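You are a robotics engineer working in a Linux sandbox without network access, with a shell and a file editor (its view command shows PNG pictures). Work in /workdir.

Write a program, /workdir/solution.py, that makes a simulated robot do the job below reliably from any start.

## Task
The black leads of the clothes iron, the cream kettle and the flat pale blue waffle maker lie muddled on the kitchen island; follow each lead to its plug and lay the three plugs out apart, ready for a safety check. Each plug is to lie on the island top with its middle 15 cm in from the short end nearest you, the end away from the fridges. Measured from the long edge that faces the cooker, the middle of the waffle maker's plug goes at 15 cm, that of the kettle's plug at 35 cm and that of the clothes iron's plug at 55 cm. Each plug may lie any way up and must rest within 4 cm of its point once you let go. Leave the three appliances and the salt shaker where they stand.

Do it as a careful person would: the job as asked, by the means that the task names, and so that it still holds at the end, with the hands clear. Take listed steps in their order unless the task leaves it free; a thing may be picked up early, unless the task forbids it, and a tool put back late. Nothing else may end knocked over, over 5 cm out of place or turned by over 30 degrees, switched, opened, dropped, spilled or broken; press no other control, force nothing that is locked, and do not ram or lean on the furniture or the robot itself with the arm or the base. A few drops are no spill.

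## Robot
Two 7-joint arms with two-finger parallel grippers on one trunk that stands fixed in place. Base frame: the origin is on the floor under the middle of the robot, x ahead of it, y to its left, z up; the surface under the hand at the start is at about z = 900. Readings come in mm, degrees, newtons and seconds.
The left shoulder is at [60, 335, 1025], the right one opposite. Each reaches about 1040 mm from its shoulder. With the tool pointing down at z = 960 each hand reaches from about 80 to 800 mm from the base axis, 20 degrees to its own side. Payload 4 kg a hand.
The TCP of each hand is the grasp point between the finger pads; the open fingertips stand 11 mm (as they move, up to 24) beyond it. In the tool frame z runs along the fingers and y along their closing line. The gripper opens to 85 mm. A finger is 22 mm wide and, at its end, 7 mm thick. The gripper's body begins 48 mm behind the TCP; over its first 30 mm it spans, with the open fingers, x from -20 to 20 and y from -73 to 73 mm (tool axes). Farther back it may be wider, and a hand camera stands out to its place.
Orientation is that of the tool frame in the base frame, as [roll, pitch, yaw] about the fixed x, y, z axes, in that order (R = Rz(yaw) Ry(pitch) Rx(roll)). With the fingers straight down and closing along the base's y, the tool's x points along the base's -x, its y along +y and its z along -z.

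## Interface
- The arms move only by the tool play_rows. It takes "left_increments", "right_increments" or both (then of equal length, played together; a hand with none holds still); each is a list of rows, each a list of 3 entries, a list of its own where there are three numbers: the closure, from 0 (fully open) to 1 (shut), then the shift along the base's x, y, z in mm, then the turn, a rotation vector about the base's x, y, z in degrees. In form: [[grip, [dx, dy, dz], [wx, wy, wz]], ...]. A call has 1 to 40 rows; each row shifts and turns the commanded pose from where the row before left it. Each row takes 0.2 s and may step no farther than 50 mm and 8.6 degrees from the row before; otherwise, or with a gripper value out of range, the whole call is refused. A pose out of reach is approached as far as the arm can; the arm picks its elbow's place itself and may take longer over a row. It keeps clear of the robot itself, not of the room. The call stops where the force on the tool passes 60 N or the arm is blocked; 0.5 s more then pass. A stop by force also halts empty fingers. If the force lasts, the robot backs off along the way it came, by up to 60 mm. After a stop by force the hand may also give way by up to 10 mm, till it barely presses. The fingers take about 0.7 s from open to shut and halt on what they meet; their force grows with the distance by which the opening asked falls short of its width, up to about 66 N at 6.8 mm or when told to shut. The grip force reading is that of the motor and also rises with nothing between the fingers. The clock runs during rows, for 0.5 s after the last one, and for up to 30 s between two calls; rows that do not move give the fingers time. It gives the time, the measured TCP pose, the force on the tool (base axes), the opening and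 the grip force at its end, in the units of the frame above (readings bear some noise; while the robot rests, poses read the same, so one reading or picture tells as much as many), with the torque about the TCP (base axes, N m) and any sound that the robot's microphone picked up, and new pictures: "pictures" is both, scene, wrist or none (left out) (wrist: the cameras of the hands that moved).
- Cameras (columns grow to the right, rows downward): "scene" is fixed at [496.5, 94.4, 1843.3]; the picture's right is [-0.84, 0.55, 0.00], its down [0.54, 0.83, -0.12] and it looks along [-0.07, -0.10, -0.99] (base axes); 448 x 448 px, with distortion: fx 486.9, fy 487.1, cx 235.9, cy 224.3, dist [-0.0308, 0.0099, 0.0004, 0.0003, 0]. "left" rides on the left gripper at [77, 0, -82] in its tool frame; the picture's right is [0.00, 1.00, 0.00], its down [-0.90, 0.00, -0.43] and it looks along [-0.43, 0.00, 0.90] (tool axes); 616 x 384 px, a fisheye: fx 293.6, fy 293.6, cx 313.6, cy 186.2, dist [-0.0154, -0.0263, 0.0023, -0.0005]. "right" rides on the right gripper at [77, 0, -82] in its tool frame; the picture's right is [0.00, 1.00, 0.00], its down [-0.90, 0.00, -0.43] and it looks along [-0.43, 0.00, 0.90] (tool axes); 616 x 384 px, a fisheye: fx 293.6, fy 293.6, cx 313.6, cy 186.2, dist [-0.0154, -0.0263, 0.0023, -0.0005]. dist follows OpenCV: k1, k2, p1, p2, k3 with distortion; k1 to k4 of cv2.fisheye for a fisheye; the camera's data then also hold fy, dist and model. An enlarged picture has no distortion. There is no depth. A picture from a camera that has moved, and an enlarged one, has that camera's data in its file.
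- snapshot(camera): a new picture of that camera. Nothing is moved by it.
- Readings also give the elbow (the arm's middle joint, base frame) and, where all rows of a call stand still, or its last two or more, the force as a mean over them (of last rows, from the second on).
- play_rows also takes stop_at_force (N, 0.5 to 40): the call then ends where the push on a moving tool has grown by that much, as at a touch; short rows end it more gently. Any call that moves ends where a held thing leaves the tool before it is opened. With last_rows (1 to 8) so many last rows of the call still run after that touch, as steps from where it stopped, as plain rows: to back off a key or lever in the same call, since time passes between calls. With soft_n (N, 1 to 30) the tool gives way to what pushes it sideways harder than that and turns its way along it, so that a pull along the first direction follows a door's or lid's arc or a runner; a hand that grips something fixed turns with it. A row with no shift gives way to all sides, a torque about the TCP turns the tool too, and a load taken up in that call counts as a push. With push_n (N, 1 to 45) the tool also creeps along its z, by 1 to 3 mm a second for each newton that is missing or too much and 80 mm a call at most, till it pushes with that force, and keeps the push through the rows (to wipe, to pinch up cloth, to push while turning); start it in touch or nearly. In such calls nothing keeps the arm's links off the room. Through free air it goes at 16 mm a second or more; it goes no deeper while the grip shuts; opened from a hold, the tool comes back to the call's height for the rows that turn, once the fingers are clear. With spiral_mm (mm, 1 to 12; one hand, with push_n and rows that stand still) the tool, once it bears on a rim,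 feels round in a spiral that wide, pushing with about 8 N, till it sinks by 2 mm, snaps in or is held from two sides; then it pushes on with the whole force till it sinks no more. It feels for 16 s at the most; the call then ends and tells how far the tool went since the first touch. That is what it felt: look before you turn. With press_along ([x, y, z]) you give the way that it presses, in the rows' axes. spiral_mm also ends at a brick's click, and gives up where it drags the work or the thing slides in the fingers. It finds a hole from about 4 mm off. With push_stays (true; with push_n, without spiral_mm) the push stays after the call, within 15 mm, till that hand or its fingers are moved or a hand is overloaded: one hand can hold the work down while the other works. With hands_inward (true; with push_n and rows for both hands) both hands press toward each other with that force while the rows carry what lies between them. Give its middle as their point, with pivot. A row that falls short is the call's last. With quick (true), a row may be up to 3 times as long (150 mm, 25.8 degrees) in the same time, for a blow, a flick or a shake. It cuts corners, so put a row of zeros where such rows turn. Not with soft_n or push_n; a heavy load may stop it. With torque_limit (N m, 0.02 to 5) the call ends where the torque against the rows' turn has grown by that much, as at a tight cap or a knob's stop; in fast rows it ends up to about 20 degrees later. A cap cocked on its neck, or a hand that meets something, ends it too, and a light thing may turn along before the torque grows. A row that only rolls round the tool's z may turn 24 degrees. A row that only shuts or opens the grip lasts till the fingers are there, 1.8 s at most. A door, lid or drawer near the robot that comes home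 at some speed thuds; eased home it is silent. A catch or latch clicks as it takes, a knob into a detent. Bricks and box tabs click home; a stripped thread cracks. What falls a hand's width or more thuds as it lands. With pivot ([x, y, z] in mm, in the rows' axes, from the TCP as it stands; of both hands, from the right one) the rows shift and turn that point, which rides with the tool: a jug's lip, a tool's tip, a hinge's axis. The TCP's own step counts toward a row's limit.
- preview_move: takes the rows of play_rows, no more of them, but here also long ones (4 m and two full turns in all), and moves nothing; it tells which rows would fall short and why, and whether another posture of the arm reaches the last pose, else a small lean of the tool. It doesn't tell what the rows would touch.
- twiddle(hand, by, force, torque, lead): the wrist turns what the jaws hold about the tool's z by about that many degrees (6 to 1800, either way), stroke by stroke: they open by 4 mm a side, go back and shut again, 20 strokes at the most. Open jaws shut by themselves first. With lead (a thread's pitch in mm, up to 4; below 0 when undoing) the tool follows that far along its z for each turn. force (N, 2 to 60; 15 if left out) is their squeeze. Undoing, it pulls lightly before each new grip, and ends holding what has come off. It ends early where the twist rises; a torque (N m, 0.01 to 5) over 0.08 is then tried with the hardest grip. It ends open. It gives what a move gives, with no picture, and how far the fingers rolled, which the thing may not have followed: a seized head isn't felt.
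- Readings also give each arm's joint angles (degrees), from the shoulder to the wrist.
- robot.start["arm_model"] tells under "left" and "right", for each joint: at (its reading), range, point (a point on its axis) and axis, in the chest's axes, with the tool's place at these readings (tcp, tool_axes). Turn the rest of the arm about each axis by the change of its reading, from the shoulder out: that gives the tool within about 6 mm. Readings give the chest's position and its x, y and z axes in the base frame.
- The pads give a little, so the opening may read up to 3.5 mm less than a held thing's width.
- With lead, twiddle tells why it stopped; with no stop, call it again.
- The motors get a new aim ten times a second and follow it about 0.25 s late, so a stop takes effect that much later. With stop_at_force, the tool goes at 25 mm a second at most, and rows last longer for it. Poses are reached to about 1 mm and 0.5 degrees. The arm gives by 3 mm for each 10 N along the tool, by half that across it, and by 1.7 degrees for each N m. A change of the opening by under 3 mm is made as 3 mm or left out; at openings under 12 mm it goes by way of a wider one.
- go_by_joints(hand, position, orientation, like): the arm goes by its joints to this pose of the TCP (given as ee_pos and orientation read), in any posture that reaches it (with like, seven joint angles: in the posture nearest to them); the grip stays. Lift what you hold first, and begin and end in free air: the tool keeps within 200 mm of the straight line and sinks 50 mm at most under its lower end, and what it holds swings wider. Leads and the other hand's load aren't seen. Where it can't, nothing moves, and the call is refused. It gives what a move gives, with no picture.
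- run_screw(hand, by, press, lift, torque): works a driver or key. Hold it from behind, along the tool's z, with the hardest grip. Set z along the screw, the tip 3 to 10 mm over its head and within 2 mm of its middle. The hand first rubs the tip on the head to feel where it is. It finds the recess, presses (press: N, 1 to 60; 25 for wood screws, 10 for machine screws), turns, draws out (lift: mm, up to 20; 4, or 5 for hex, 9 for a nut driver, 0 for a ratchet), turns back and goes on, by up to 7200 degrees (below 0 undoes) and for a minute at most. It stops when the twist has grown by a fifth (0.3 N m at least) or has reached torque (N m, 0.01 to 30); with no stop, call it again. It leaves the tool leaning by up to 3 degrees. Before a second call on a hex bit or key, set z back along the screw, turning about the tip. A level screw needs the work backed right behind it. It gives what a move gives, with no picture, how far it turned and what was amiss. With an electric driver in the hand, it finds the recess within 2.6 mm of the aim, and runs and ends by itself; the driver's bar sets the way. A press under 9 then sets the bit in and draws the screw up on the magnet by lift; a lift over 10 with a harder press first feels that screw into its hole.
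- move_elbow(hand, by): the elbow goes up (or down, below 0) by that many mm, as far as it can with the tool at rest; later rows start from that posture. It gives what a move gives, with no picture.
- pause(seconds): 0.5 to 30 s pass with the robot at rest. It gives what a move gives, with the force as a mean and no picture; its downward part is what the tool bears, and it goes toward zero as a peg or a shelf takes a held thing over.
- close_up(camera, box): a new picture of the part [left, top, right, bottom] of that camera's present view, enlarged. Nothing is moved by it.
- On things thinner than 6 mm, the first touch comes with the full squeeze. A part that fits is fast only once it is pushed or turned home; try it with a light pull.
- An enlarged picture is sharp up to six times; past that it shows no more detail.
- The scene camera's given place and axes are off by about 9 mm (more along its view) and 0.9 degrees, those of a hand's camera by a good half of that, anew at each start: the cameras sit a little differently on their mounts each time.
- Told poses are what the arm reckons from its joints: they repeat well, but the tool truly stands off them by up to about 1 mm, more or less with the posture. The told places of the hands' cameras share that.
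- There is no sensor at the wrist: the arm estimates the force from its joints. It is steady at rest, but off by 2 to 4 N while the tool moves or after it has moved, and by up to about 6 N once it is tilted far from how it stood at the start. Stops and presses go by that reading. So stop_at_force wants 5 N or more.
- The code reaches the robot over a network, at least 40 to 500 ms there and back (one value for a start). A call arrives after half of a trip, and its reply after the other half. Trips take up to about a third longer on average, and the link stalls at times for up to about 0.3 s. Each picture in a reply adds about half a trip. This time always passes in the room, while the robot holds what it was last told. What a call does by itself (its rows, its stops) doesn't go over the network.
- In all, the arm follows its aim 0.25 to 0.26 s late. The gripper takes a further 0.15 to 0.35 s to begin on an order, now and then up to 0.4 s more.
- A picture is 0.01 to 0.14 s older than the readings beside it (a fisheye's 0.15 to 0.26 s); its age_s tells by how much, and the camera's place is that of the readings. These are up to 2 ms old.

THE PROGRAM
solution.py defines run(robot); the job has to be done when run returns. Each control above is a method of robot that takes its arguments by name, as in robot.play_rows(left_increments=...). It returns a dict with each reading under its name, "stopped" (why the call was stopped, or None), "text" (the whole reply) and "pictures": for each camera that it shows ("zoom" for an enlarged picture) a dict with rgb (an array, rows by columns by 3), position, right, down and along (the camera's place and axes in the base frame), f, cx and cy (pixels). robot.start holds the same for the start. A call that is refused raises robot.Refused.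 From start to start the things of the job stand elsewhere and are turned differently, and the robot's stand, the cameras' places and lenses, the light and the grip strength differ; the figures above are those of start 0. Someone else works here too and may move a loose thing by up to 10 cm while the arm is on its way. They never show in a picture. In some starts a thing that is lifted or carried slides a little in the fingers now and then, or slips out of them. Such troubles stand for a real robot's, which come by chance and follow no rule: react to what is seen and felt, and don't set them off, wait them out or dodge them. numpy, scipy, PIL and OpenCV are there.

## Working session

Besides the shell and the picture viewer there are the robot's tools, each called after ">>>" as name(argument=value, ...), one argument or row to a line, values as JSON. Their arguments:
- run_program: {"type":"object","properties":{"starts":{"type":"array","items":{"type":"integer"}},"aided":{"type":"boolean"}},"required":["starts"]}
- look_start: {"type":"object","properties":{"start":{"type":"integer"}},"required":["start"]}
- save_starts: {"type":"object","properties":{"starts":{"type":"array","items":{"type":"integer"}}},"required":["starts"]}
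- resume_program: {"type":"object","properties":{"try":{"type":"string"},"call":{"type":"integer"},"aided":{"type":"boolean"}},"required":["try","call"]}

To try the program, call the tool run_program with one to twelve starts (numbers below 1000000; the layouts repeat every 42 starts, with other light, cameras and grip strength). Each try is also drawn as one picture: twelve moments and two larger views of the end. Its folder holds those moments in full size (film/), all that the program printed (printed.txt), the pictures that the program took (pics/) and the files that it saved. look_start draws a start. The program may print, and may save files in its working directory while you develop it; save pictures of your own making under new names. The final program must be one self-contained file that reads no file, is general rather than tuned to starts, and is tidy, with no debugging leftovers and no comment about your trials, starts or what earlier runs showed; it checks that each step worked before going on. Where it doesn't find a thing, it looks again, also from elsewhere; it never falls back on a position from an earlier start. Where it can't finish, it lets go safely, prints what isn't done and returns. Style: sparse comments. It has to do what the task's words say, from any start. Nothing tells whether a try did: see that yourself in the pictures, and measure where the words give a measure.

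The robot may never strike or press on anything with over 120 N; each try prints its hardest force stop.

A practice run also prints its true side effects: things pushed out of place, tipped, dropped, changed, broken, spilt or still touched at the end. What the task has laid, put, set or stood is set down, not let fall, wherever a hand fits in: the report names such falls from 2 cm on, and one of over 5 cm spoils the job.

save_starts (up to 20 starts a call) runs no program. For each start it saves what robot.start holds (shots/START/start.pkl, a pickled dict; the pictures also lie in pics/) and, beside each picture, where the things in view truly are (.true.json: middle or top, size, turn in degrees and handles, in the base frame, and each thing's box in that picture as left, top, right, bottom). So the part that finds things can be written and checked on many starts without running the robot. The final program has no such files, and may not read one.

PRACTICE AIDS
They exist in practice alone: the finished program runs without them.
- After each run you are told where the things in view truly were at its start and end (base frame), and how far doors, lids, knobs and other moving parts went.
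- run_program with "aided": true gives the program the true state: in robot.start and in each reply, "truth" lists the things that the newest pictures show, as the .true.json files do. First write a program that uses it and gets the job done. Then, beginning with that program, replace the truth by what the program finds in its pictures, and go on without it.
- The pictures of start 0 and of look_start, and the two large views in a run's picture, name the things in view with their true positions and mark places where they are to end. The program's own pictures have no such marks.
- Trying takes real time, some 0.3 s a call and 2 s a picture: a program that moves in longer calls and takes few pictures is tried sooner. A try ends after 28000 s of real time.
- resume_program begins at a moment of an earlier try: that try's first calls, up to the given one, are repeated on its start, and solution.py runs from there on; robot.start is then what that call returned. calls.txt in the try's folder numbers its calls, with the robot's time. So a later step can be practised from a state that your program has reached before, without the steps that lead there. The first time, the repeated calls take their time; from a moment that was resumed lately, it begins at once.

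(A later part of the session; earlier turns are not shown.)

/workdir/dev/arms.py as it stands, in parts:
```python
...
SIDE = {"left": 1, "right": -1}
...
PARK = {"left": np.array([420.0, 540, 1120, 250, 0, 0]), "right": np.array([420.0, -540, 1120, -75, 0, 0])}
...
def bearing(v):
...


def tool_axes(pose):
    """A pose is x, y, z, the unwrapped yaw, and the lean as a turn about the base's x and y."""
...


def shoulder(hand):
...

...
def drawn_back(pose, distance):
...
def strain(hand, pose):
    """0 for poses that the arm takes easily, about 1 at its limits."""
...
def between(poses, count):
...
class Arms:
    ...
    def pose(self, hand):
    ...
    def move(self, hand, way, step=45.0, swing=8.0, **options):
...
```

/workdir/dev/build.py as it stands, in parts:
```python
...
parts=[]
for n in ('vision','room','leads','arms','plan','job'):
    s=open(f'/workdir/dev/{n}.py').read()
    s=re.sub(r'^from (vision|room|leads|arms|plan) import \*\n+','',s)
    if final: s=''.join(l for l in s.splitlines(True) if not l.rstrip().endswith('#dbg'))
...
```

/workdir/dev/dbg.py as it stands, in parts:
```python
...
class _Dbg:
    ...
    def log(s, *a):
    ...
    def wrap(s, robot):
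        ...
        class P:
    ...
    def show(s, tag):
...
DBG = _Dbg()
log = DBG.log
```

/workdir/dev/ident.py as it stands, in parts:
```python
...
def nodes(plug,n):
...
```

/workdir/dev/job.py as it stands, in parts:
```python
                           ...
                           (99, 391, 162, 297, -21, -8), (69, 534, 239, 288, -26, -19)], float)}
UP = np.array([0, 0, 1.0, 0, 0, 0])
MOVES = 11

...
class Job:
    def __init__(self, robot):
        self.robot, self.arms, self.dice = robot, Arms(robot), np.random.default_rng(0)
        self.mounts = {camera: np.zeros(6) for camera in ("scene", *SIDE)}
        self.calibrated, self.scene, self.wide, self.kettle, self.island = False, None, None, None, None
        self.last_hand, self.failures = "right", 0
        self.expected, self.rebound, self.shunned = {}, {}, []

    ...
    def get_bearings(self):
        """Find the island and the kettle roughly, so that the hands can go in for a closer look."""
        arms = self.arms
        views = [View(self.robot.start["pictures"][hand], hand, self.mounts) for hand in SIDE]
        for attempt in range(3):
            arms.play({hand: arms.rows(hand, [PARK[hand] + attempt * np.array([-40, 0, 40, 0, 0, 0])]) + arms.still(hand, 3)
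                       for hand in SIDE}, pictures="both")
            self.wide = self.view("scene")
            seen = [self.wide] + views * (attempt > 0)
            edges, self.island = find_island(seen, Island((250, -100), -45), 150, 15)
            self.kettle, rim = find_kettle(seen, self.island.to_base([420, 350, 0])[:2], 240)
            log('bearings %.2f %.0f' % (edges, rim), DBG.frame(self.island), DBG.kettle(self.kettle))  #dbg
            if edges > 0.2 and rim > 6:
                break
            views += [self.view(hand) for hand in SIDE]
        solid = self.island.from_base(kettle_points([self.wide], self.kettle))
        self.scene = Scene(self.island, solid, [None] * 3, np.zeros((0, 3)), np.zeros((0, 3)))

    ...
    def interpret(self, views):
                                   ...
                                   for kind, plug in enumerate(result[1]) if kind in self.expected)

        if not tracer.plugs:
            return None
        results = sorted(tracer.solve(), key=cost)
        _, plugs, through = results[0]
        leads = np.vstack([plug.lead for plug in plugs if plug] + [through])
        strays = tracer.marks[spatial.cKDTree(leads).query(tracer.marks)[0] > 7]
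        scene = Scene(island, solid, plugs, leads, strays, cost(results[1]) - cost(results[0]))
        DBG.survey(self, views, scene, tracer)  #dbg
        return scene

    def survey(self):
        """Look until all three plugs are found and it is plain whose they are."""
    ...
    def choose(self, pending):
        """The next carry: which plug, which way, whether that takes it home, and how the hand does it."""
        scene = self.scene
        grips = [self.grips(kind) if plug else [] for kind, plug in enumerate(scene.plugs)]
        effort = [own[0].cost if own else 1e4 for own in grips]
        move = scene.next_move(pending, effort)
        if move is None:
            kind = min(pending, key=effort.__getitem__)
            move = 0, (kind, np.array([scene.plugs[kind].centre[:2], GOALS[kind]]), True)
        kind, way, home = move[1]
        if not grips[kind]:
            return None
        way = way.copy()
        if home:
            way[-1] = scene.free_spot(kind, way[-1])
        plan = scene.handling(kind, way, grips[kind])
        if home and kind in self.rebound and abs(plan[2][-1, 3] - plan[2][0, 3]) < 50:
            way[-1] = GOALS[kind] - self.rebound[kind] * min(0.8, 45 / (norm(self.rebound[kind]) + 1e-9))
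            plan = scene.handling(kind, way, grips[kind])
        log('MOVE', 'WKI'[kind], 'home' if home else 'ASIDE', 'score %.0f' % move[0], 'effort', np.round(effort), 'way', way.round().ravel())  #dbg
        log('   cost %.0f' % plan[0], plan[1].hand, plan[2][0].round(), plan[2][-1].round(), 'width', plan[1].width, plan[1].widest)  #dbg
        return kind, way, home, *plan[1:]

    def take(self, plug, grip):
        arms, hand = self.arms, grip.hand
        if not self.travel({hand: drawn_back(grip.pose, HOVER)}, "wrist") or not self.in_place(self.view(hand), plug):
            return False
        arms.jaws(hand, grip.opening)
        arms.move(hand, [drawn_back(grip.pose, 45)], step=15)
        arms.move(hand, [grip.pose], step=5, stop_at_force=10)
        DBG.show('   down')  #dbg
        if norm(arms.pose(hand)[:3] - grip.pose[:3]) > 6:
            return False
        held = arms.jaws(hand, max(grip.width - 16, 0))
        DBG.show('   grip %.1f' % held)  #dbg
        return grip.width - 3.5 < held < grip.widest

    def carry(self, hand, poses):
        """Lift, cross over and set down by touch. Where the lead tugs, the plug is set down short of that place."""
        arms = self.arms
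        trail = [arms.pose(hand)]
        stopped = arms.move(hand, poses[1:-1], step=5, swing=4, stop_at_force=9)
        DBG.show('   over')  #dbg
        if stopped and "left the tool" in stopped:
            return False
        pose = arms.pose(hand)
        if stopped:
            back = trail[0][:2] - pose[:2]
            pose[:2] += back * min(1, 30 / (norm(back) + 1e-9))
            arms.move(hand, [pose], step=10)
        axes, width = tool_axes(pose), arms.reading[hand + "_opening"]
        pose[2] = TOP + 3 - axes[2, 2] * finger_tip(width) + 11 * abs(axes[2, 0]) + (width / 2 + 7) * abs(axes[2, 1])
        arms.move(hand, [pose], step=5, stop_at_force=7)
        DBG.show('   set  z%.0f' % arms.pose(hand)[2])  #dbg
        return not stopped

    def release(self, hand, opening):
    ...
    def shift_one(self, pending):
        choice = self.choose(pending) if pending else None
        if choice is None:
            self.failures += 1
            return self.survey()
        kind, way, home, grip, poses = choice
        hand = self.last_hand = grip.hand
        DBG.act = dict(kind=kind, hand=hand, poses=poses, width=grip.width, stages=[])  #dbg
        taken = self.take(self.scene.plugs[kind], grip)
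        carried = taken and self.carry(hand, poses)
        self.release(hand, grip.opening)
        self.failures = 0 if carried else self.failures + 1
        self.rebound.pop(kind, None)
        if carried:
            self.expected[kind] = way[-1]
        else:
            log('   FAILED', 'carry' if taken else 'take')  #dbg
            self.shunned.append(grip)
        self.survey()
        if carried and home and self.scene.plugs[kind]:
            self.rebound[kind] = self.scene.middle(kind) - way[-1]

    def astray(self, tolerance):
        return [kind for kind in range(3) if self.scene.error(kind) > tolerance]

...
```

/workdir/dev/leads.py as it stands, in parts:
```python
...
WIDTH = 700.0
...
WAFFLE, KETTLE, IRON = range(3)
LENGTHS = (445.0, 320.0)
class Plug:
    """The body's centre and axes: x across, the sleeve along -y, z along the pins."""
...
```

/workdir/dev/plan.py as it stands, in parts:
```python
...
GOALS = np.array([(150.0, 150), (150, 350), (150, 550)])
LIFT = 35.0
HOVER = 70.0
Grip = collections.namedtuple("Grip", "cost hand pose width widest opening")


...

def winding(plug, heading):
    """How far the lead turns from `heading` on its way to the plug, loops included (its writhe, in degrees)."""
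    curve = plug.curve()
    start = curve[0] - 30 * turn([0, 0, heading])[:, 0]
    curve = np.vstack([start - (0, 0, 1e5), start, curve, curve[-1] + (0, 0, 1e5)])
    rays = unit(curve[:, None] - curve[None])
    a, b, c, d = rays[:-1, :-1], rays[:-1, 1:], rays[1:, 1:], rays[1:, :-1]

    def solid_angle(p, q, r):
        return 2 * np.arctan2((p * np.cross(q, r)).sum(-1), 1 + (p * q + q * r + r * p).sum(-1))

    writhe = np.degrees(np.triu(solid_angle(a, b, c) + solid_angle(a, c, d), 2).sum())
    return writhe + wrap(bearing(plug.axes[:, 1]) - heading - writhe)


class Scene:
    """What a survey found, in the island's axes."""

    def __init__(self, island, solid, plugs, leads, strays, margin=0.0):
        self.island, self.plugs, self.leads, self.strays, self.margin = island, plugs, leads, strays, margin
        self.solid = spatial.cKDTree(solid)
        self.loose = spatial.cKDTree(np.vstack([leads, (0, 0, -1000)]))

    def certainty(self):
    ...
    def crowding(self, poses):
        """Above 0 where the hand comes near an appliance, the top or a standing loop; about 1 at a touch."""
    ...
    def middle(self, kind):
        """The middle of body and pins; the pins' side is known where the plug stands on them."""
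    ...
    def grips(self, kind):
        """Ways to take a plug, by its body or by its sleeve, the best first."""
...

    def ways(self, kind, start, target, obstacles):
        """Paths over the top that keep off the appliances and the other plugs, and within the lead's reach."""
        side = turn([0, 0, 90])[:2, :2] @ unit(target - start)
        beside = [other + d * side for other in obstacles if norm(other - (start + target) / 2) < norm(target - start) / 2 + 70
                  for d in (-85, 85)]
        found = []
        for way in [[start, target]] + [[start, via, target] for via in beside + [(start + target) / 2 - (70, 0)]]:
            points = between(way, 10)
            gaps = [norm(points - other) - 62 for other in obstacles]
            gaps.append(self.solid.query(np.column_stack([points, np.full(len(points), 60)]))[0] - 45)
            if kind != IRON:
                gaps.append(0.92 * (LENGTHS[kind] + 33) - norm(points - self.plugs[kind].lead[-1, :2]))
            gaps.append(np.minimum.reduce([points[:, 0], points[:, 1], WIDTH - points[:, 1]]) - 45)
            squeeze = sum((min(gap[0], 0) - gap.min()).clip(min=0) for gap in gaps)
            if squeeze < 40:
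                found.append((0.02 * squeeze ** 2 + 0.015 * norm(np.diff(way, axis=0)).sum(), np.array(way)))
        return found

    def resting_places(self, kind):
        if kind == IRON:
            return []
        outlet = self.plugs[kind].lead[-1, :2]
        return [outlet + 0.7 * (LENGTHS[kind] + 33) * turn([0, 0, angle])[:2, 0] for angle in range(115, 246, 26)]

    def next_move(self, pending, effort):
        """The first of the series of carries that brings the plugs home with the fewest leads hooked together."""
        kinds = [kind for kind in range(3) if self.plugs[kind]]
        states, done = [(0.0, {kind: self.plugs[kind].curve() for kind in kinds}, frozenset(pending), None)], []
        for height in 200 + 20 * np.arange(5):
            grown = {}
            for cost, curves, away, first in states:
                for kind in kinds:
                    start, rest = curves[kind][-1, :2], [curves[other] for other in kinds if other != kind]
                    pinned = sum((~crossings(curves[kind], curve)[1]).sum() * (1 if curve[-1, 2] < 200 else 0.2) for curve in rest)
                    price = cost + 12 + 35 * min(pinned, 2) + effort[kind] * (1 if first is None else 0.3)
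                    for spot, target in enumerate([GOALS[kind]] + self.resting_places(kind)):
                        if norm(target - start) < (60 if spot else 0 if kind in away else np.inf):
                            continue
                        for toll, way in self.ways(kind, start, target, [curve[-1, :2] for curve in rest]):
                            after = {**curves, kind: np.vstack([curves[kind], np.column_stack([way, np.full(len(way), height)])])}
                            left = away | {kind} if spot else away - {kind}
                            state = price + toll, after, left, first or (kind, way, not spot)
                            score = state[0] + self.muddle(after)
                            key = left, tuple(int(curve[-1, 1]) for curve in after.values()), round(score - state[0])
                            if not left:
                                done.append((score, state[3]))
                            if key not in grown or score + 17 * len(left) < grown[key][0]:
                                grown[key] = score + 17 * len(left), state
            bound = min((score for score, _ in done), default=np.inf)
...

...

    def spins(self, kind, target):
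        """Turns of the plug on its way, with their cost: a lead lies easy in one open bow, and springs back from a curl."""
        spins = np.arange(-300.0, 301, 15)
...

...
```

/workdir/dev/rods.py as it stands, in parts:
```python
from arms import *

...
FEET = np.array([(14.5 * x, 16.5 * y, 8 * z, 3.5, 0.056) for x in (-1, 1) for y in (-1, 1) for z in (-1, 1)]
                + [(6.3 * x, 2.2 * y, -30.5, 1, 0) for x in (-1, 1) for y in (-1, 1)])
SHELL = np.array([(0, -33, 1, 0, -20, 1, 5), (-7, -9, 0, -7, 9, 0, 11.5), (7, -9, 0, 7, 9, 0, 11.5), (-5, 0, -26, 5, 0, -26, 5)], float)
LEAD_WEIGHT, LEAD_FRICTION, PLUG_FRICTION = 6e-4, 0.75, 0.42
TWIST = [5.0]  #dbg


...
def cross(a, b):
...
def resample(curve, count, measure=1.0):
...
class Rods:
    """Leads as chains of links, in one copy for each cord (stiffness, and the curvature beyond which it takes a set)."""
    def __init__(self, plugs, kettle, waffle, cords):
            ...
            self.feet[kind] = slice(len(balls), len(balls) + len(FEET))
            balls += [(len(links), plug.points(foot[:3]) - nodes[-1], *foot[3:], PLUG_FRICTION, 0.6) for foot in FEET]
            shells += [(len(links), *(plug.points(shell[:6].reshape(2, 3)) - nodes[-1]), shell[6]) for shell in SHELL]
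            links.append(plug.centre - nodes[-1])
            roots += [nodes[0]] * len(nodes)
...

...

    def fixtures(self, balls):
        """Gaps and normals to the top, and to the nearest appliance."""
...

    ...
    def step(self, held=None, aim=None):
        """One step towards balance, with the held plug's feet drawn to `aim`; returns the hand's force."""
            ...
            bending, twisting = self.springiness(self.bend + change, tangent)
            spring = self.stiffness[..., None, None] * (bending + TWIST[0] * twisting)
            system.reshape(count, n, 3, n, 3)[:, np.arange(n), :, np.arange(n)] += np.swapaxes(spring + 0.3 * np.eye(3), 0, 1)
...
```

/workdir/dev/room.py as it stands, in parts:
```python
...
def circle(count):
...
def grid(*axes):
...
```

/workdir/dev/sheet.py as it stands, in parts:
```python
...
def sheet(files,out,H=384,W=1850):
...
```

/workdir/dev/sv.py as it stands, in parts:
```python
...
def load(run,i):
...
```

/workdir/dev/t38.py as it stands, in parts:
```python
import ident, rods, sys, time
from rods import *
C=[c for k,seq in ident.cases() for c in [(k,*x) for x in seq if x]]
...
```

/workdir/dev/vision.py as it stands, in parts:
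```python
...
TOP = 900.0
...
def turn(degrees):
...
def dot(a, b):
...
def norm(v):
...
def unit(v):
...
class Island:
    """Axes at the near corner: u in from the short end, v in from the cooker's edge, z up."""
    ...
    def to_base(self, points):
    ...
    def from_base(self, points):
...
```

```bash
cd /workdir/dev; python - <<'EOF'
s=open('rods.py').read()
s=s.replace("TWIST = [5.0]  #dbg\n","").replace("TWIST[0] * twisting","10 * twisting")
s=s.replace("""            balls += [(len(links), plug.points(foot[:3]) - nodes[-1], *foot[3:], PLUG_FRICTION, 0.6) for foot in FEET]
            shells += [(len(links), *(plug.points(shell[:6].reshape(2, 3)) - nodes[-1]), shell[6]) for shell in SHELL]
""","""            way_up = (-1, 1, -1) if plug.points(FEET[:, :3])[:, 2].min() < -8 else 1
            balls += [(len(links), plug.points(foot[:3] * way_up) - nodes[-1], *foot[3:], PLUG_FRICTION, 0.6) for foot in FEET]
            shells += [(len(links), *(plug.points(shell[:6].reshape(2, 3) * way_up) - nodes[-1]), shell[6]) for shell in SHELL]
""")
open('rods.py','w').write(s)

s=open('plan.py').read()
s=s.replace("from arms import *","from rods import *")
s=s.replace('''Grip = collections.namedtuple("Grip", "cost hand pose width widest opening")
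''','''# The leads may behave like any of these: stiffness (N mm^2), and the curvature (1/mm) beyond which they take a set.
CORDS = np.array([(4000, 0.007), (6000, 0.012), (17000, 0.011)])
Grip = collections.namedtuple("Grip", "cost hand pose width widest opening")
Carry = collections.namedtuple("Carry", "cost grip poses swing rebound")
''')
a=s.index("def winding"); b=s.index("class Scene")
s=s[:a]+s[b:]
s=s.replace("def __init__(self, island, solid, plugs, leads, strays, margin=0.0):\n        self.island, self.plugs, self.leads, self.strays, self.margin = island, plugs, leads, strays, margin",
"def __init__(self, island, solid, kettle, plugs, leads, strays, margin=0.0):\n        self.island, self.kettle, self.plugs, self.leads, self.strays, self.margin = island, kettle, plugs, leads, strays, margin")
a=s.index("    def ways("); b=s.index("    def resting_places")
s=s[:a]+'''    def squeeze(self, kind, way, obstacles):
        """How much too near a path comes to the other plugs, the appliances, the rim and the end of the lead's reach."""
        points = between(way, 10)
        gaps = [norm(points - other) - 62 for other in obstacles]
        gaps.append(self.solid.query(np.column_stack([points, np.full(len(points), 60)]))[0] - 45)
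        if kind != IRON:
            gaps.append(0.92 * (LENGTHS[kind] + 33) - norm(points - self.plugs[kind].lead[-1, :2]))
        gaps.append(np.minimum.reduce([points[:, 0], points[:, 1], WIDTH - points[:, 1]]) - 45)
        return sum((min(gap[0], 0) - gap.min()).clip(min=0) for gap in gaps)

    def ways(self, kind, start, target, obstacles):
        """Paths over the top, straight or round another plug, each with its cost."""
        side = turn([0, 0, 90])[:2, :2] @ unit(target - start)
        beside = [other + d * side for other in obstacles if norm(other - (start + target) / 2) < norm(target - start) / 2 + 70
                  for d in (-85, 85)]
        ways = [np.array([start, target])] + [np.array([start, via, target]) for via in beside + [(start + target) / 2 - (70, 0)]]
        squeezes = [self.squeeze(kind, way, obstacles) for way in ways]
        return [(0.02 * squeeze ** 2 + 0.015 * norm(np.diff(way, axis=0)).sum(), way) for way, squeeze in zip(ways, squeezes) if squeeze < 40]

'''+s[b:]
a=s.index("    def spins(")
s=s[:a]+'''    def put(self, kind, hand, first, spot, spin, keep, outward):
        """The hand's poses with the plug over the spot and spun round; they keep a share of their lean, and lean outward."""
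        plug, island, last = self.plugs[kind], self.island, first.copy()
        last[:, 3] += spin
        last[:, 4:] = keep[:, None] * first[:, 4:] @ turn([0, 0, spin])[:2, :2].T
        last[:, 4:] += outward[:, None] * unit(np.cross(island.to_base([*spot, 0]) - shoulder(hand), (0, 0, 1)))[:2]
        change = island.axes @ tool_axes(last) @ tool_axes(first).transpose(0, 2, 1) @ island.axes.T
        held = change @ (island.from_base(first[:, :3]) - (*self.middle(kind), plug.centre[2]))[..., None]
        last[:, :3] = island.to_base((*spot, plug.centre[2]) + held[..., 0])
        return last, change @ plug.axes

    def carry(self, kind, way, grips, swing):
        """The handiest carry with this swing: the spin, how far it goes past the end (turn, u, v), and what of that stays."""
        plug, (spin, further, *past, stay) = self.plugs[kind], swing
        way = np.vstack([way[:-1], way[-1] + past, way[-1] + stay * np.array(past)])
        share = np.r_[0, np.cumsum(norm(np.diff(way[:-1], axis=0)) + 1e-6)][:, None]
        share /= share[-1]
        toll = 0.02 * self.squeeze(kind, way, [other.centre[:2] for other in self.plugs if other and other is not plug]) ** 2
        found = []
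        for hand in SIDE:
            own = [grip for grip in grips if grip.hand == hand][:40]
            pick, keep, outward = grid(range(len(own)), (1, 0.5, 0), (0, 15)).reshape(-1, 3).T
            own = [own[int(i)] for i in pick]
            first = np.array([grip.pose for grip in own])
            peak, _ = self.put(kind, hand, first, way[-2], spin + further, keep, outward)
            last, axes = self.put(kind, hand, first, way[-1], spin, keep, outward)
            roll, pitch = np.degrees(np.arcsin(axes[:, 2, :2].clip(-1, 1))).T
            total = (np.array([grip.cost for grip in own]) + 0.01 * abs(first[:, 3] - PARK[hand][3]) + 0.05 * norm(last[:, 4:])
                     + 0.5 * abs(roll - np.degrees(np.arcsin(plug.axes[2, 0]))) + 0.3 * (abs(pitch - 10) - 20).clip(min=0)
                     + 80 * strain(hand, np.array([peak, last, drawn_back(last, HOVER)])).max(0))
            for i in np.argsort(total)[[0, 2, 6, 14, 30]]:
                poses = first[i] + share * (peak[i] - first[i])
                poses[:, :2] += (way[:-1] - way[0] - share * (way[-2] - way[0])) @ self.island.axes[:2, :2]
                poses = np.vstack([first[i], np.vstack([poses, last[i]]) + LIFT * UP, last[i]])
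                swept = between([drawn_back(first[i], HOVER), *poses, drawn_back(last[i], HOVER)], 7)
                found.append((total[i] + 80 * strain(hand, swept).max() + 100 * self.crowding(swept).max(), own[i], poses))
        cost, grip, poses = min(found, key=lambda entry: entry[0])
        return Carry(cost + toll + 0.015 * (abs(spin) + abs(further) + norm(np.array(past))), grip, poses, swing, None)

    def rehearse(self, kind, aim, carries, cords):
        """Plays the carries through with a model of the leads, and adds to their cost what comes of them."""
        plugs = {other: plug for other, plug in enumerate(self.plugs[:IRON]) if plug and plug.traced}
        rods = Rods(plugs, self.kettle, self.plugs[WAFFLE].lead[-1, 0] if WAFFLE in plugs else np.inf, np.tile(cords, (len(carries), 1)))
        count = int(max(norm(np.diff(carry.poses, axis=0)).sum() for carry in carries) / 12) + 2
        poses = np.repeat([resample(carry.poses, count) for carry in carries], len(cords), 0).swapaxes(0, 1)
        axes, places = self.island.axes @ tool_axes(poses), self.island.from_base(poses[..., None, :3])
        feet = places + (rods.points()[1][:, rods.feet[kind]] - places[0]) @ axes[0] @ axes.swapaxes(-1, -2)
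        feet = np.concatenate([feet, feet[[-1] * 3]])
        clearance = (feet[..., 2] - FEET[:, 3]).min(-1, keepdims=True)
        feet[..., 2] -= np.concatenate([clearance[:-3].clip(max=0), clearance[-3:]])
        tug = np.max([rods.step(kind, step) for step in feet[1:]][:-3], 0)
        rods.speed[:] = 0
        for _ in range(22):
            rods.step()
        joints, balls = rods.points()[:2]
        before, after = feet[-1], balls[:, rods.feet[kind]]
        cost = 0.2 * norm(after - before).max(1) + 5 * (tug - 2.5).clip(min=0) + 0.3 * (10 - joints[..., :2]).clip(min=0).max((1, 2))
        for other, own in rods.feet.items():
            error = norm(balls[:, own, :2].mean(1) - (aim if other == kind else GOALS[other]))
            cost += 40 * error ** 2 / (error ** 2 + 900) + 0.2 * error
        turned = wrap(bearing((FEET[:, 1] @ after)) - bearing(FEET[:, 1] @ before))
        rebound = np.column_stack([turned, (after - before).mean(1)[:, :2]]).reshape(len(carries), -1, 3)
        if SHOW: SHOW.append((carries, joints, balls, rods, cost.reshape(len(carries), -1), tug.reshape(len(carries), -1), rebound))  #dbg
        return [carry._replace(cost=carry.cost + price, rebound=back.mean(0))
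                for carry, price, back in zip(carries, cost.reshape(len(carries), -1).mean(1), rebound)]

    def handling(self, kind, way, grips, cords, past, dice):
        """A lead springs back unless it is first bent further than it is to stay; this searches for the right swing."""
        swings = [np.array([spin, 0, *past, 0.3]) for spin in range(-270, 271, 30)]
        carries = [self.carry(kind, way, grips, swing) for swing in swings]
        if kind == IRON or not self.plugs[kind].traced:
            return min(carries, key=lambda carry: carry.cost + 0.15 * abs(carry.swing[0]))
        cheapest, tried = min(carry.cost for carry in carries), []
        for parents, children in ((16, 1), (8, 3), (4, 5), (0, 0)):
            carries = [carry for carry in carries if carry.cost < cheapest + 70]
            tried = sorted(tried + (carries and self.rehearse(kind, way[-1], carries, cords)), key=lambda carry: carry.cost)
            swings = [carry.swing - np.r_[0, carry.rebound, 0] * dice.uniform(0.6, 2) + dice.normal(size=5) * (12, 12, 15, 15, 0.1) * (children > 1)
                      for carry in tried[:parents] for _ in range(children)]
            carries = [self.carry(kind, way, grips, swing.clip((-300, -110, -120, -120, 0), (300, 110, 120, 120, 0.5))) for swing in swings]
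        return tried[0]
SHOW = []  #dbg
'''
s=s.replace("HOVER = 70.0\n","HOVER = 70.0\nUP = np.array([0, 0, 1.0, 0, 0, 0])\n")
open('plan.py','w').write(s)
s=open('job.py').read()
s=s.replace("UP = np.array([0, 0, 1.0, 0, 0, 0])\n","")
s=s.replace("Scene(self.island, solid, [None] * 3,","Scene(self.island, solid, None, [None] * 3,").replace("Scene(island, solid, plugs,","Scene(island, solid, axis, plugs,")
open('job.py','w').write(s)
EOF
cat sv.py re1.py reall.py; ls ../light | wc -l; python - <<'EOF'
import pickle; d=pickle.load(open('/workdir/light/013_start19_1.pkl','rb')); print(d.keys())
EOF
```

```text
"""sv.py run 0 1 2 ... : traced leads per survey, with over/under, beside the scene zoom"""
import sys,pickle,glob
from plan import *
from sheet import sheet
COL=[(255,160,0),(0,220,255),(255,0,255),(0,255,0)]
def load(run,i):
    d=pickle.load(open(glob.glob(f'/workdir/runs/{run}/s{i}.pkl')[0],'rb')); isl=Island(*d['island'])
    plugs=[]
    for p in d['plugs']:
        q=None
        if p: q=Plug.__new__(Plug); vars(q).update(p)
        plugs.append(q)
    return d,isl,plugs
def views(d,which=slice(None)):
    vs=[]
    for p,g in list(zip(d['pics'],d['nudges']))[which]:
        v=View(p,p['cam'],d['mounts']); v.nudge=g; v.place(); vs.append(v)
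    return vs
def draw(d,isl,plugs,name,S=0.8,box=(0,420,60,620)):
    v=views(d,slice(-2,-1))[0]; G=grid(np.arange(box[0],box[1],1/S),np.arange(box[2],box[3],1/S),[10])[:,:,0]
    im=np.nan_to_num(colours(v,isl.to_base(G)))[...,::-1].clip(0,255).astype('u1').copy(); im=(im*.6+70).astype('u1')
    px=lambda P:np.int32((((P[...,1::-1]-(box[2],box[0]))*S)*8).round())
    for p in d['strays']: cv2.circle(im,px(p),6,(0,0,255),-1,shift=3)
    segs=[]
    for p,c in zip(plugs,COL):
        if not p: continue
        segs+=[((a[2]+b[2])/2,a,b,c) for a,b in zip(p.lead,p.lead[1:])]
        cv2.polylines(im,[px(p.points(np.array([[0,-33,0],[0,-20,0],[18,-20,0],[18,20,0],[-18,20,0],[-18,-20,0],[0,-20,0.]])))],False,c,1,cv2.LINE_AA,3)
    for z,a,b,c in sorted(segs,key=lambda s:s[0]):
        n=unit(np.array([a[1]-b[1],b[0]-a[0],0]))*3.8
        cv2.fillConvexPoly(im,px(np.array([a+n,b+n,b-n,a-n])),(0,0,0),cv2.LINE_AA,3)
        k=np.clip(.55+z/90,0,1); w=np.clip((z-40)/40,0,.7); e=(b-a)*.15
        cv2.line(im,px(a-e),px(b+e),tuple(float(x*k*(1-w)+255*w) for x in c),2,cv2.LINE_AA,3)
    for g in GOALS: cv2.drawMarker(im,px(g)//8,(0,255,0),0,8)
    cv2.putText(im,name,(5,18),0,.6,(0,0,0),2); return im
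if __name__=='__main__':
    out=[]
    for a in sys.argv[1:]:
        if 'start' in a: run=a; continue
        out.append(draw(*load(run,int(a)),run.split('start')[1]+'/'+a))
    sheet(out,'/workdir/view/a.png',336,1800)
"""re-interpret recorded surveys"""
from job import *
from sv import load,draw,sheet,COL
import sys,time,resource,glob,job as J,vision,os
N=['waffle iron plug','kettle base plug','iron plug']
class D:
    def frame(s,i): return ''
    def survey(s,job,views,scene,tracer): s.tracer=tracer; s.views=views
J.DBG=D(); fits=[]; J.log=lambda *a:fits.append(a[-1])
def redo(run,i):
    d,isl,plugs=load(run,i); j=Job.__new__(Job); j.mounts=d['mounts']; j.island=isl; j.kettle=d['K']; j.calibrated=True; j.expected={}
    vs=[View(p,p['cam'],j.mounts) for p in d['pics']]
    return d,isl,j.interpret(vs)
def line(d,scene):
    msg=''
    for k,(p,n) in enumerate(zip(scene.plugs,N)):
        if not p: msg+='| MISSING '; continue
        T=d['T'][n]; ax=scene.island.axes.T@p.axes; e=norm(scene.island.to_base([*scene.middle(k),0])[:2]-T['centre'][:2]); y=wrap(bearing(ax[:,0])-T['yaw']); t=np.degrees(np.arccos(ax[2,2]))
        bad=e>9 or (T['tilt']<75 and (abs(y)>12 or abs(t-T['tilt'])>15)) or (k<2 and abs(5*len(p.lead)-LENGTHS[k])>30)
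        msg+='| m%d L%d e%d y%d t%d/%d %s'%(p.misfit,5*len(p.lead),e,y,t,T['tilt'],'BAD '*int(bad))
    return 'margin %.0f %s'%(scene.margin,msg)
if __name__=='__main__':
    out=[]
    for a in sys.argv[1:]:
        if 'start' in a and ':' not in a: run=a; continue
        if ':' in a: run,a=a.split(':')
        t=time.time(); d,isl,scene=redo(run,int(a)); name=run.split('start')[1]+'/'+a
        print(name,'%.0fs %dMB'%(time.time()-t,resource.getrusage(0).ru_maxrss/1024),fits[-1],scene and line(d,scene),flush=True)
        if scene: d['strays']=scene.strays; out.append(draw(d,isl,scene.plugs,name))
    sheet(out,os.environ.get('OUT','/workdir/view/a.png'),336,1800)
"""re-interpret all recorded surveys of the given runs; keep light copies in /tmp/light"""
from re1 import *
import pickle
os.makedirs('/workdir/light',exist_ok=True)
for run in sys.argv[1:]:
    run=os.path.basename(run.rstrip('/'))
    for i in range(40):
        if not os.path.exists(f'/workdir/runs/{run}/s{i}.pkl'): break
        d,isl,scene=redo(run,i)
        print(run,i,scene and line(d,scene),scene and J.DBG.tracer.outlets[0,:2].round(),flush=True)
        if not scene: continue
        d.pop('pics'); d.update(plugs=[p and vars(p) for p in scene.plugs],leads=scene.leads,strays=scene.strays,outlets=J.DBG.tracer.outlets,solid=scene.solid.data,margin=scene.margin)
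        pickle.dump(d,open(f'/workdir/light/{run}_{i}.pkl','wb'))
176
dict_keys(['mounts', 'nudges', 'O', 'K', 'island', 'T', 'solid', 'w', 'plugs', 'leads', 'strays', 'act', 'outlets', 'margin'])
```

```bash
cd /workdir/dev; cat > t40.py <<'EOF'
import sys,time,pickle,plan
from plan import *
from sheet import sheet
np.set_printoptions(linewidth=200,suppress=True)
def scene_of(run,i):
    d=pickle.load(open(f'/workdir/light/{run}_{i}.pkl','rb')); isl=Island(*d['island']); ps=[]
    for p in d['plugs']:
        q=None
        if p: q=Plug.__new__(Plug); vars(q).update(p)
        ps.append(q)
    return Scene(isl,d['solid'],isl.from_base(np.r_[d['K'],TOP])[:2],ps,d['leads'],d['strays'])
def panel(sc,kind,c,name,S=0.8):
    im=np.full((int(440*S),int(560*S),3),255,'u1'); px=lambda P:np.int32(((P[...,1::-1]+(10,10))*S*8).round())
    line=lambda P,col,t=1,cl=False: cv2.polylines(im,[px(P)],cl,col,t,cv2.LINE_AA,3)
    line(np.array([[430.,0],[0,0],[0,550]]),(0,0,0)); line(sc.kettle+90*circle(40)[:,:2],(0,0,0),1,True)
    for k,p in enumerate(sc.plugs):
        if p: line(np.vstack([p.centre,p.lead]),(190,190,190) if k<2 else (255,200,255),3); cv2.circle(im,px(p.centre),110,(190,190,190),1,cv2.LINE_AA,3)
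    for g in GOALS: cv2.circle(im,px(g),int(40*S*8),(0,200,0),1,cv2.LINE_AA,3)
    line(sc.island.from_base(c.poses[:,:3]),(0,160,255))
    msg=''
    for carries,joints,balls,rods,cost,tug,reb in plan.SHOW[1:]:
        for i,q in enumerate(carries):
            if q.swing is c.swing:
                E=len(joints)//len(carries)
                for e,col in zip(range(E),[(255,0,0),(0,130,0),(0,0,255)]):
                    cut=np.flatnonzero(np.diff(rods.roots,axis=0).any(1))+1
                    for J,f in zip(np.split(joints[i*E+e],cut),rods.feet.values()):
                        m=balls[i*E+e,f].mean(0); line(np.vstack([J,m]),col); cv2.circle(im,px(m),40,col,-1,cv2.LINE_AA,3)
                msg='sim %s tug %s reb %s'%(cost[i].round(),tug[i].round(1),norm(reb[i,:,1:]).round())
    cv2.putText(im,name,(15,25),0,.5,(0,0,0),1); cv2.putText(im,str(c.swing.round(1)),(15,42),0,.4,(0,0,0),1); return im,msg
if __name__=='__main__':
    out=[]
    for a in sys.argv[1:]:
        run,i,k=a.split(':'); k=int(k); sc=scene_of(run,i); t=time.time(); g=sc.grips(k)
        ways=sc.ways(k,sc.plugs[k].centre[:2],GOALS[k],[p.centre[:2] for j,p in enumerate(sc.plugs) if p and j!=k]); way=min(ways,key=lambda w:w[0])[1]
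        plan.SHOW[:]=[0]; c=sc.handling(k,way,g,CORDS,(0,0),np.random.default_rng(0)); im,msg=panel(sc,k,c,a); out.append(im)
        print(a,'%.0fs'%(time.time()-t),'grip %.0f cost %.0f'%(c.grip.cost,c.cost),c.swing.round(1),msg,[len(s[0]) for s in plan.SHOW[1:]],[round(s[4].mean(1).min()) for s in plan.SHOW[1:]],flush=True)
    sheet(out,'/workdir/view/a.png',352,1800)
EOF
export OMP_NUM_THREADS=1 OPENBLAS_NUM_THREADS=1; python moves.py 2>/dev/null | head -0; ls ../light | sed 's/_[0-9]*.pkl//' | uniq -c | tr '\n' ' '; python t40.py 013_start19:0:0 013_start19:3:0 011_start17:0:1 011_start17:4:1 013_start24:0:0 013_start20:0:0 011_start5:0:0 011_start5:0:1
```

```text
     10 010_start10       5 010_start11       3 010_start12       1 010_start1       8 010_start2       1 010_start3       5 010_start4       7 010_start7       2 010_start8       4 010_start9       4 011_start13       5 011_start14      13 011_start15       7 011_start16       8 011_start17       8 011_start18       6 011_start5       7 011_start6      12 013_start19       6 013_start20       9 013_start21      13 013_start24      12 013_start25       4 013_start26      12 013_start27       4 014_start19 013_start19:0:0 8s grip 4 cost 49 [ -47.2 -110.   -55.7    1.2    0.2] sim [44. 40. 42.] tug [0.8 1.3 2.8] reb [ 2. 10.  6.] [18, 15, 24, 20] [65, 43, 46, 42]
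013_start19:3:0 6s grip 0 cost 44 [ -45.8 -110.   -44.8    5.7    0.1] sim [38. 40. 43.] tug [0.8 1.1 2.3] reb [ 1.  8. 13.] [18, 14, 24, 20] [57, 48, 44, 40]
011_start17:0:1 6s grip 25 cost 126 [-130.2  -38.   -28.3   -3.6    0.4] sim [ 83.  96. 108.] tug [1.  1.8 4.3] reb [23. 38. 42.] [18, 15, 22, 19] [97, 92, 96, 96]
011_start17:4:1 5s grip 21 cost 53 [-168.5  -16.1  -19.6  -35.2    0.3] sim [18. 21. 38.] tug [1.6 3.8 8. ] reb [20. 17.  8.] [19, 13, 21, 20] [25, 27, 30, 26]
013_start24:0:0 6s grip 0 cost 87 [-30.    0.    0.    0.    0.3] sim [118.  44.  93.] tug [17.9  1.   1.7] reb [ 2.  7. 53.] [19, 14, 24, 20] [85, 86, 88, 112]
013_start20:0:0 8s grip 8 cost 58 [ 92.   28.7 -78.2  25.4   0.1] sim [51. 40. 42.] tug [1.  1.4 3.1] reb [14.  6.  3.] [19, 16, 24, 20] [56, 66, 49, 44]
011_start5:0:0 7s grip 45 cost 130 [-58.6 -13.7 -33.7 -21.3   0.2] sim [ 69.  73. 101.] tug [1.2 2.3 5.5] reb [ 3. 16. 26.] [19, 16, 24, 20] [100, 98, 81, 84]
011_start5:0:1 6s grip 5 cost 97 [109.9  67.7 -46.3  75.3   0.1] sim [90. 81. 83.] tug [0.8 1.2 2.6] reb [10.  4.  7.] [19, 15, 24, 20] [106, 94, 93, 85]
```

View /workdir/view/a.png

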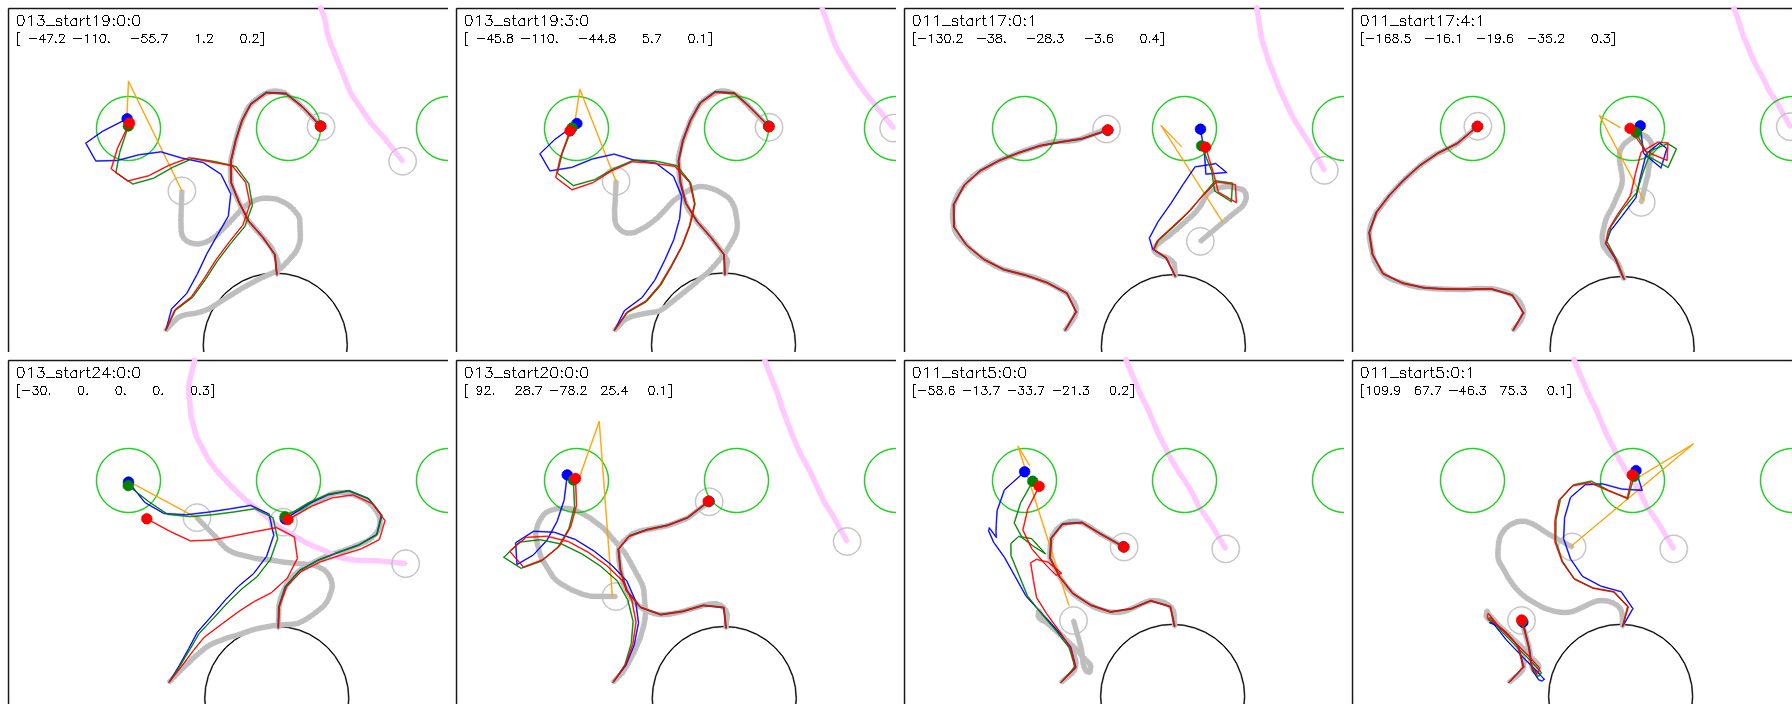

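```bash
cd /workdir/dev; python - <<'EOF'
s=open('plan.py').read()
s=s.replace("LIFT = 35.0\n","")
s=s.replace("np.vstack([poses, last[i]]) + LIFT * UP","np.vstack([poses, last[i]]) + lift * UP")
s=s.replace("        found = []\n        for hand in SIDE:\n            own = [grip for grip in grips if grip.hand == hand][:40]","        lift, found = np.clip(60 - plug.centre[2], 18, 35), []\n        for hand in SIDE:\n            own = [grip for grip in grips if grip.hand == hand][:40]")
s=s.replace("tug = np.max([rods.step(kind, step) for step in feet[1:]][:-3], 0)","tug = np.sort([rods.step(kind, step) for step in feet[1:]][2:-3], 0)[-2]")
s=s.replace("""        for other, own in rods.feet.items():
""","""        cost += 0.1 * (joints[..., 2] - 50).clip(min=0).max(1) + 10 * ((rods.corners() - 0.6).clip(min=0) ** 2).sum(1)
        for other, own in rods.feet.items():
""")
s=s.replace("for parents, children in ((16, 1), (8, 3), (4, 5), (0, 0)):","for parents, children in ((16, 2), (10, 4), (6, 6), (4, 7), (0, 0)):")
s=s.replace("dice.normal(size=5) * (12, 12, 15, 15, 0.1) * (children > 1)\n                      for carry in tried[:parents] for _ in range(children)]","dice.normal(size=5) * (15, 20, 20, 20, 0.1) * min(child, 1)\n                      for carry in tried[:parents] for child in range(children)]")
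s=s.replace("state = price + toll, after,","state = price + toll + 20 * (spot > 0), after,")
open('plan.py','w').write(s)
s=open('rods.py').read()
s=s.replace('''    def fixtures(self''','''    def corners(self):
        """The angles between successive links."""
        tangent = unit(self.arms[:, :self.parts[0]])
        return np.arccos(dot(tangent[:, 1:], tangent[:, :-1]).clip(-1, 1)) * np.diag(self.moves, -1)

    def fixtures(self''')
open('rods.py','w').write(s)

s=open('job.py').read()
s=s.replace("self.expected, self.rebound, self.shunned = {}, {}, []","self.expected, self.shunned = {}, []\n        self.rebounds, self.past = np.zeros(3), np.zeros((3, 2))")
a=s.index("        plan = scene.handling(kind, way, grips[kind])"); b=s.index("    def take(")
s=s[:a]+'''        cords = CORDS * (1 + min(self.rebounds[kind], 4) * np.array([0.35, 0.12]))
        carry = scene.handling(kind, way, grips[kind], cords, self.past[kind] * home, self.dice)
        log('MOVE', 'WKI'[kind], 'home' if home else 'ASIDE', 'score %.0f' % move[0], 'effort', np.round(effort), 'way', way.round().ravel())  #dbg
        log('   cost %.0f' % carry.cost, carry.grip.hand, carry.poses[0].round(), 'width', carry.grip.width, 'swing', carry.swing.round(1), 'reb', carry.rebound is not None and carry.rebound.round())  #dbg
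        return kind, way[-1], home, carry

'''+s[b:]
s=s.replace('''        trail = [arms.pose(hand)]
        stopped = arms.move(hand, poses[1:-1], step=5, swing=4, stop_at_force=9)
        DBG.show('   over')  #dbg
''','''        stopped = arms.move(hand, poses[1:-2], step=5, swing=4, stop_at_force=9)
        DBG.show('   peak')  #dbg
        beyond = norm((arms.pose(hand) - poses[-3])[:2]) < norm((poses[-2] - poses[-3])[:2])
        if not stopped or beyond and "left the tool" not in stopped:
            stopped = arms.move(hand, poses[-2:-1], step=5, swing=4, stop_at_force=9)
        DBG.show('   over')  #dbg
''').replace("back = trail[0][:2] - pose[:2]","back = poses[0, :2] - pose[:2]")
a=s.index("        kind, way, home, grip, poses = choice"); b=s.index("    def astray(")
s=s[:a]+'''        kind, aim, home, (_, grip, poses, swing, _) = choice
        hand = self.last_hand = grip.hand
        DBG.act = dict(kind=kind, hand=hand, poses=poses, width=grip.width, stages=[], swing=swing)  #dbg
        taken = self.take(self.scene.plugs[kind], grip)
        carried = taken and self.carry(hand, poses)
        self.release(hand, grip.opening)
        self.failures = 0 if carried else self.failures + 1
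        if carried:
            self.expected[kind] = aim
        else:
            log('   FAILED', 'carry' if taken else 'take')  #dbg
            self.shunned.append(grip)
        self.survey()
        if carried and home and self.scene.plugs[kind]:
            rebound = self.scene.middle(kind) - aim
            self.rebounds[kind] += norm(rebound) > 24
            past = swing[2:4] - rebound
            self.past[kind] = past * (norm(rebound) > 24) * min(1, 80 / (norm(past) + 1e-9))

'''+s[b:]
s=s.replace("MOVES = 11","MOVES = 12")
open('job.py','w').write(s)
s=open('build.py').read()
s=s.replace("'arms','plan'","'arms','rods','plan'").replace("arms|plan","arms|rods|plan")
open('build.py','w').write(s)
EOF
export OMP_NUM_THREADS=1 OPENBLAS_NUM_THREADS=1; python t40.py 013_start19:0:0 013_start19:3:0 011_start17:0:1 011_start17:4:1 013_start24:0:0 013_start20:0:0 011_start5:0:0 011_start5:0:1; python build.py
```

```text
013_start19:0:0 17s grip 4 cost 51 [ -21.1 -110.   -60.6  -18.6    0.1] sim [48. 42. 42.] tug [0.8 1.2 2.5] reb [3. 5. 3.] [18, 29, 40, 36, 28] [72, 57, 56, 45, 44]
013_start19:3:0 14s grip 0 cost 55 [  41.2    9.9 -104.9  -53.8    0. ] sim [40. 49. 67.] tug [1.1 1.5 3.3] reb [ 5.  8. 26.] [18, 28, 40, 36, 28] [62, 55, 54, 52, 51]
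011_start17:0:1 13s grip 29 cost 156 [-98.6 -48.7 -23.1 -44.6   0.4] sim [103. 123. 137.] tug [1.3 2.3 5.6] reb [24. 41. 41.] [18, 30, 40, 34, 28] [110, 102, 133, 136, 121]
011_start17:4:1 14s grip 21 cost 79 [-152.2  -33.9  -22.    26.5    0.3] sim [55. 46. 60.] tug [1.7 3.2 7.2] reb [14. 11. 12.] [19, 32, 40, 35, 28] [52, 38, 36, 52, 56]
013_start24:0:0 13s grip 0 cost 58 [  0.   -7.7 -16.4 -11.1   0.3] sim [44. 38. 88.] tug [0.8 0.8 1.2] reb [ 2.  8. 46.] [19, 29, 40, 36, 28] [61, 57, 59, 57, 56]
013_start20:0:0 17s grip 8 cost 88 [ 78.9  20.3 -60.8 -16.1   0.4] sim [84. 67. 75.] tug [1.  1.7 4. ] reb [10. 20. 34.] [19, 31, 38, 36, 28] [87, 85, 81, 75, 76]
011_start5:0:0 14s grip 45 cost 167 [ -4.9 -42.1 -48.9 -15.9   0.1] sim [123. 106. 127.] tug [1.  1.8 4.3] reb [ 4.  6. 17.] [19, 30, 40, 36, 28] [134, 128, 125, 121, 119]
011_start5:0:1 13s grip 5 cost 112 [ 77.6  35.3 -84.7  69.7   0.2] sim [110.  98.  99.] tug [0.7 1.1 2.3] reb [ 4. 18. 20.] [19, 31, 40, 36, 28] [137, 124, 103, 102, 102]
1497 lines
```

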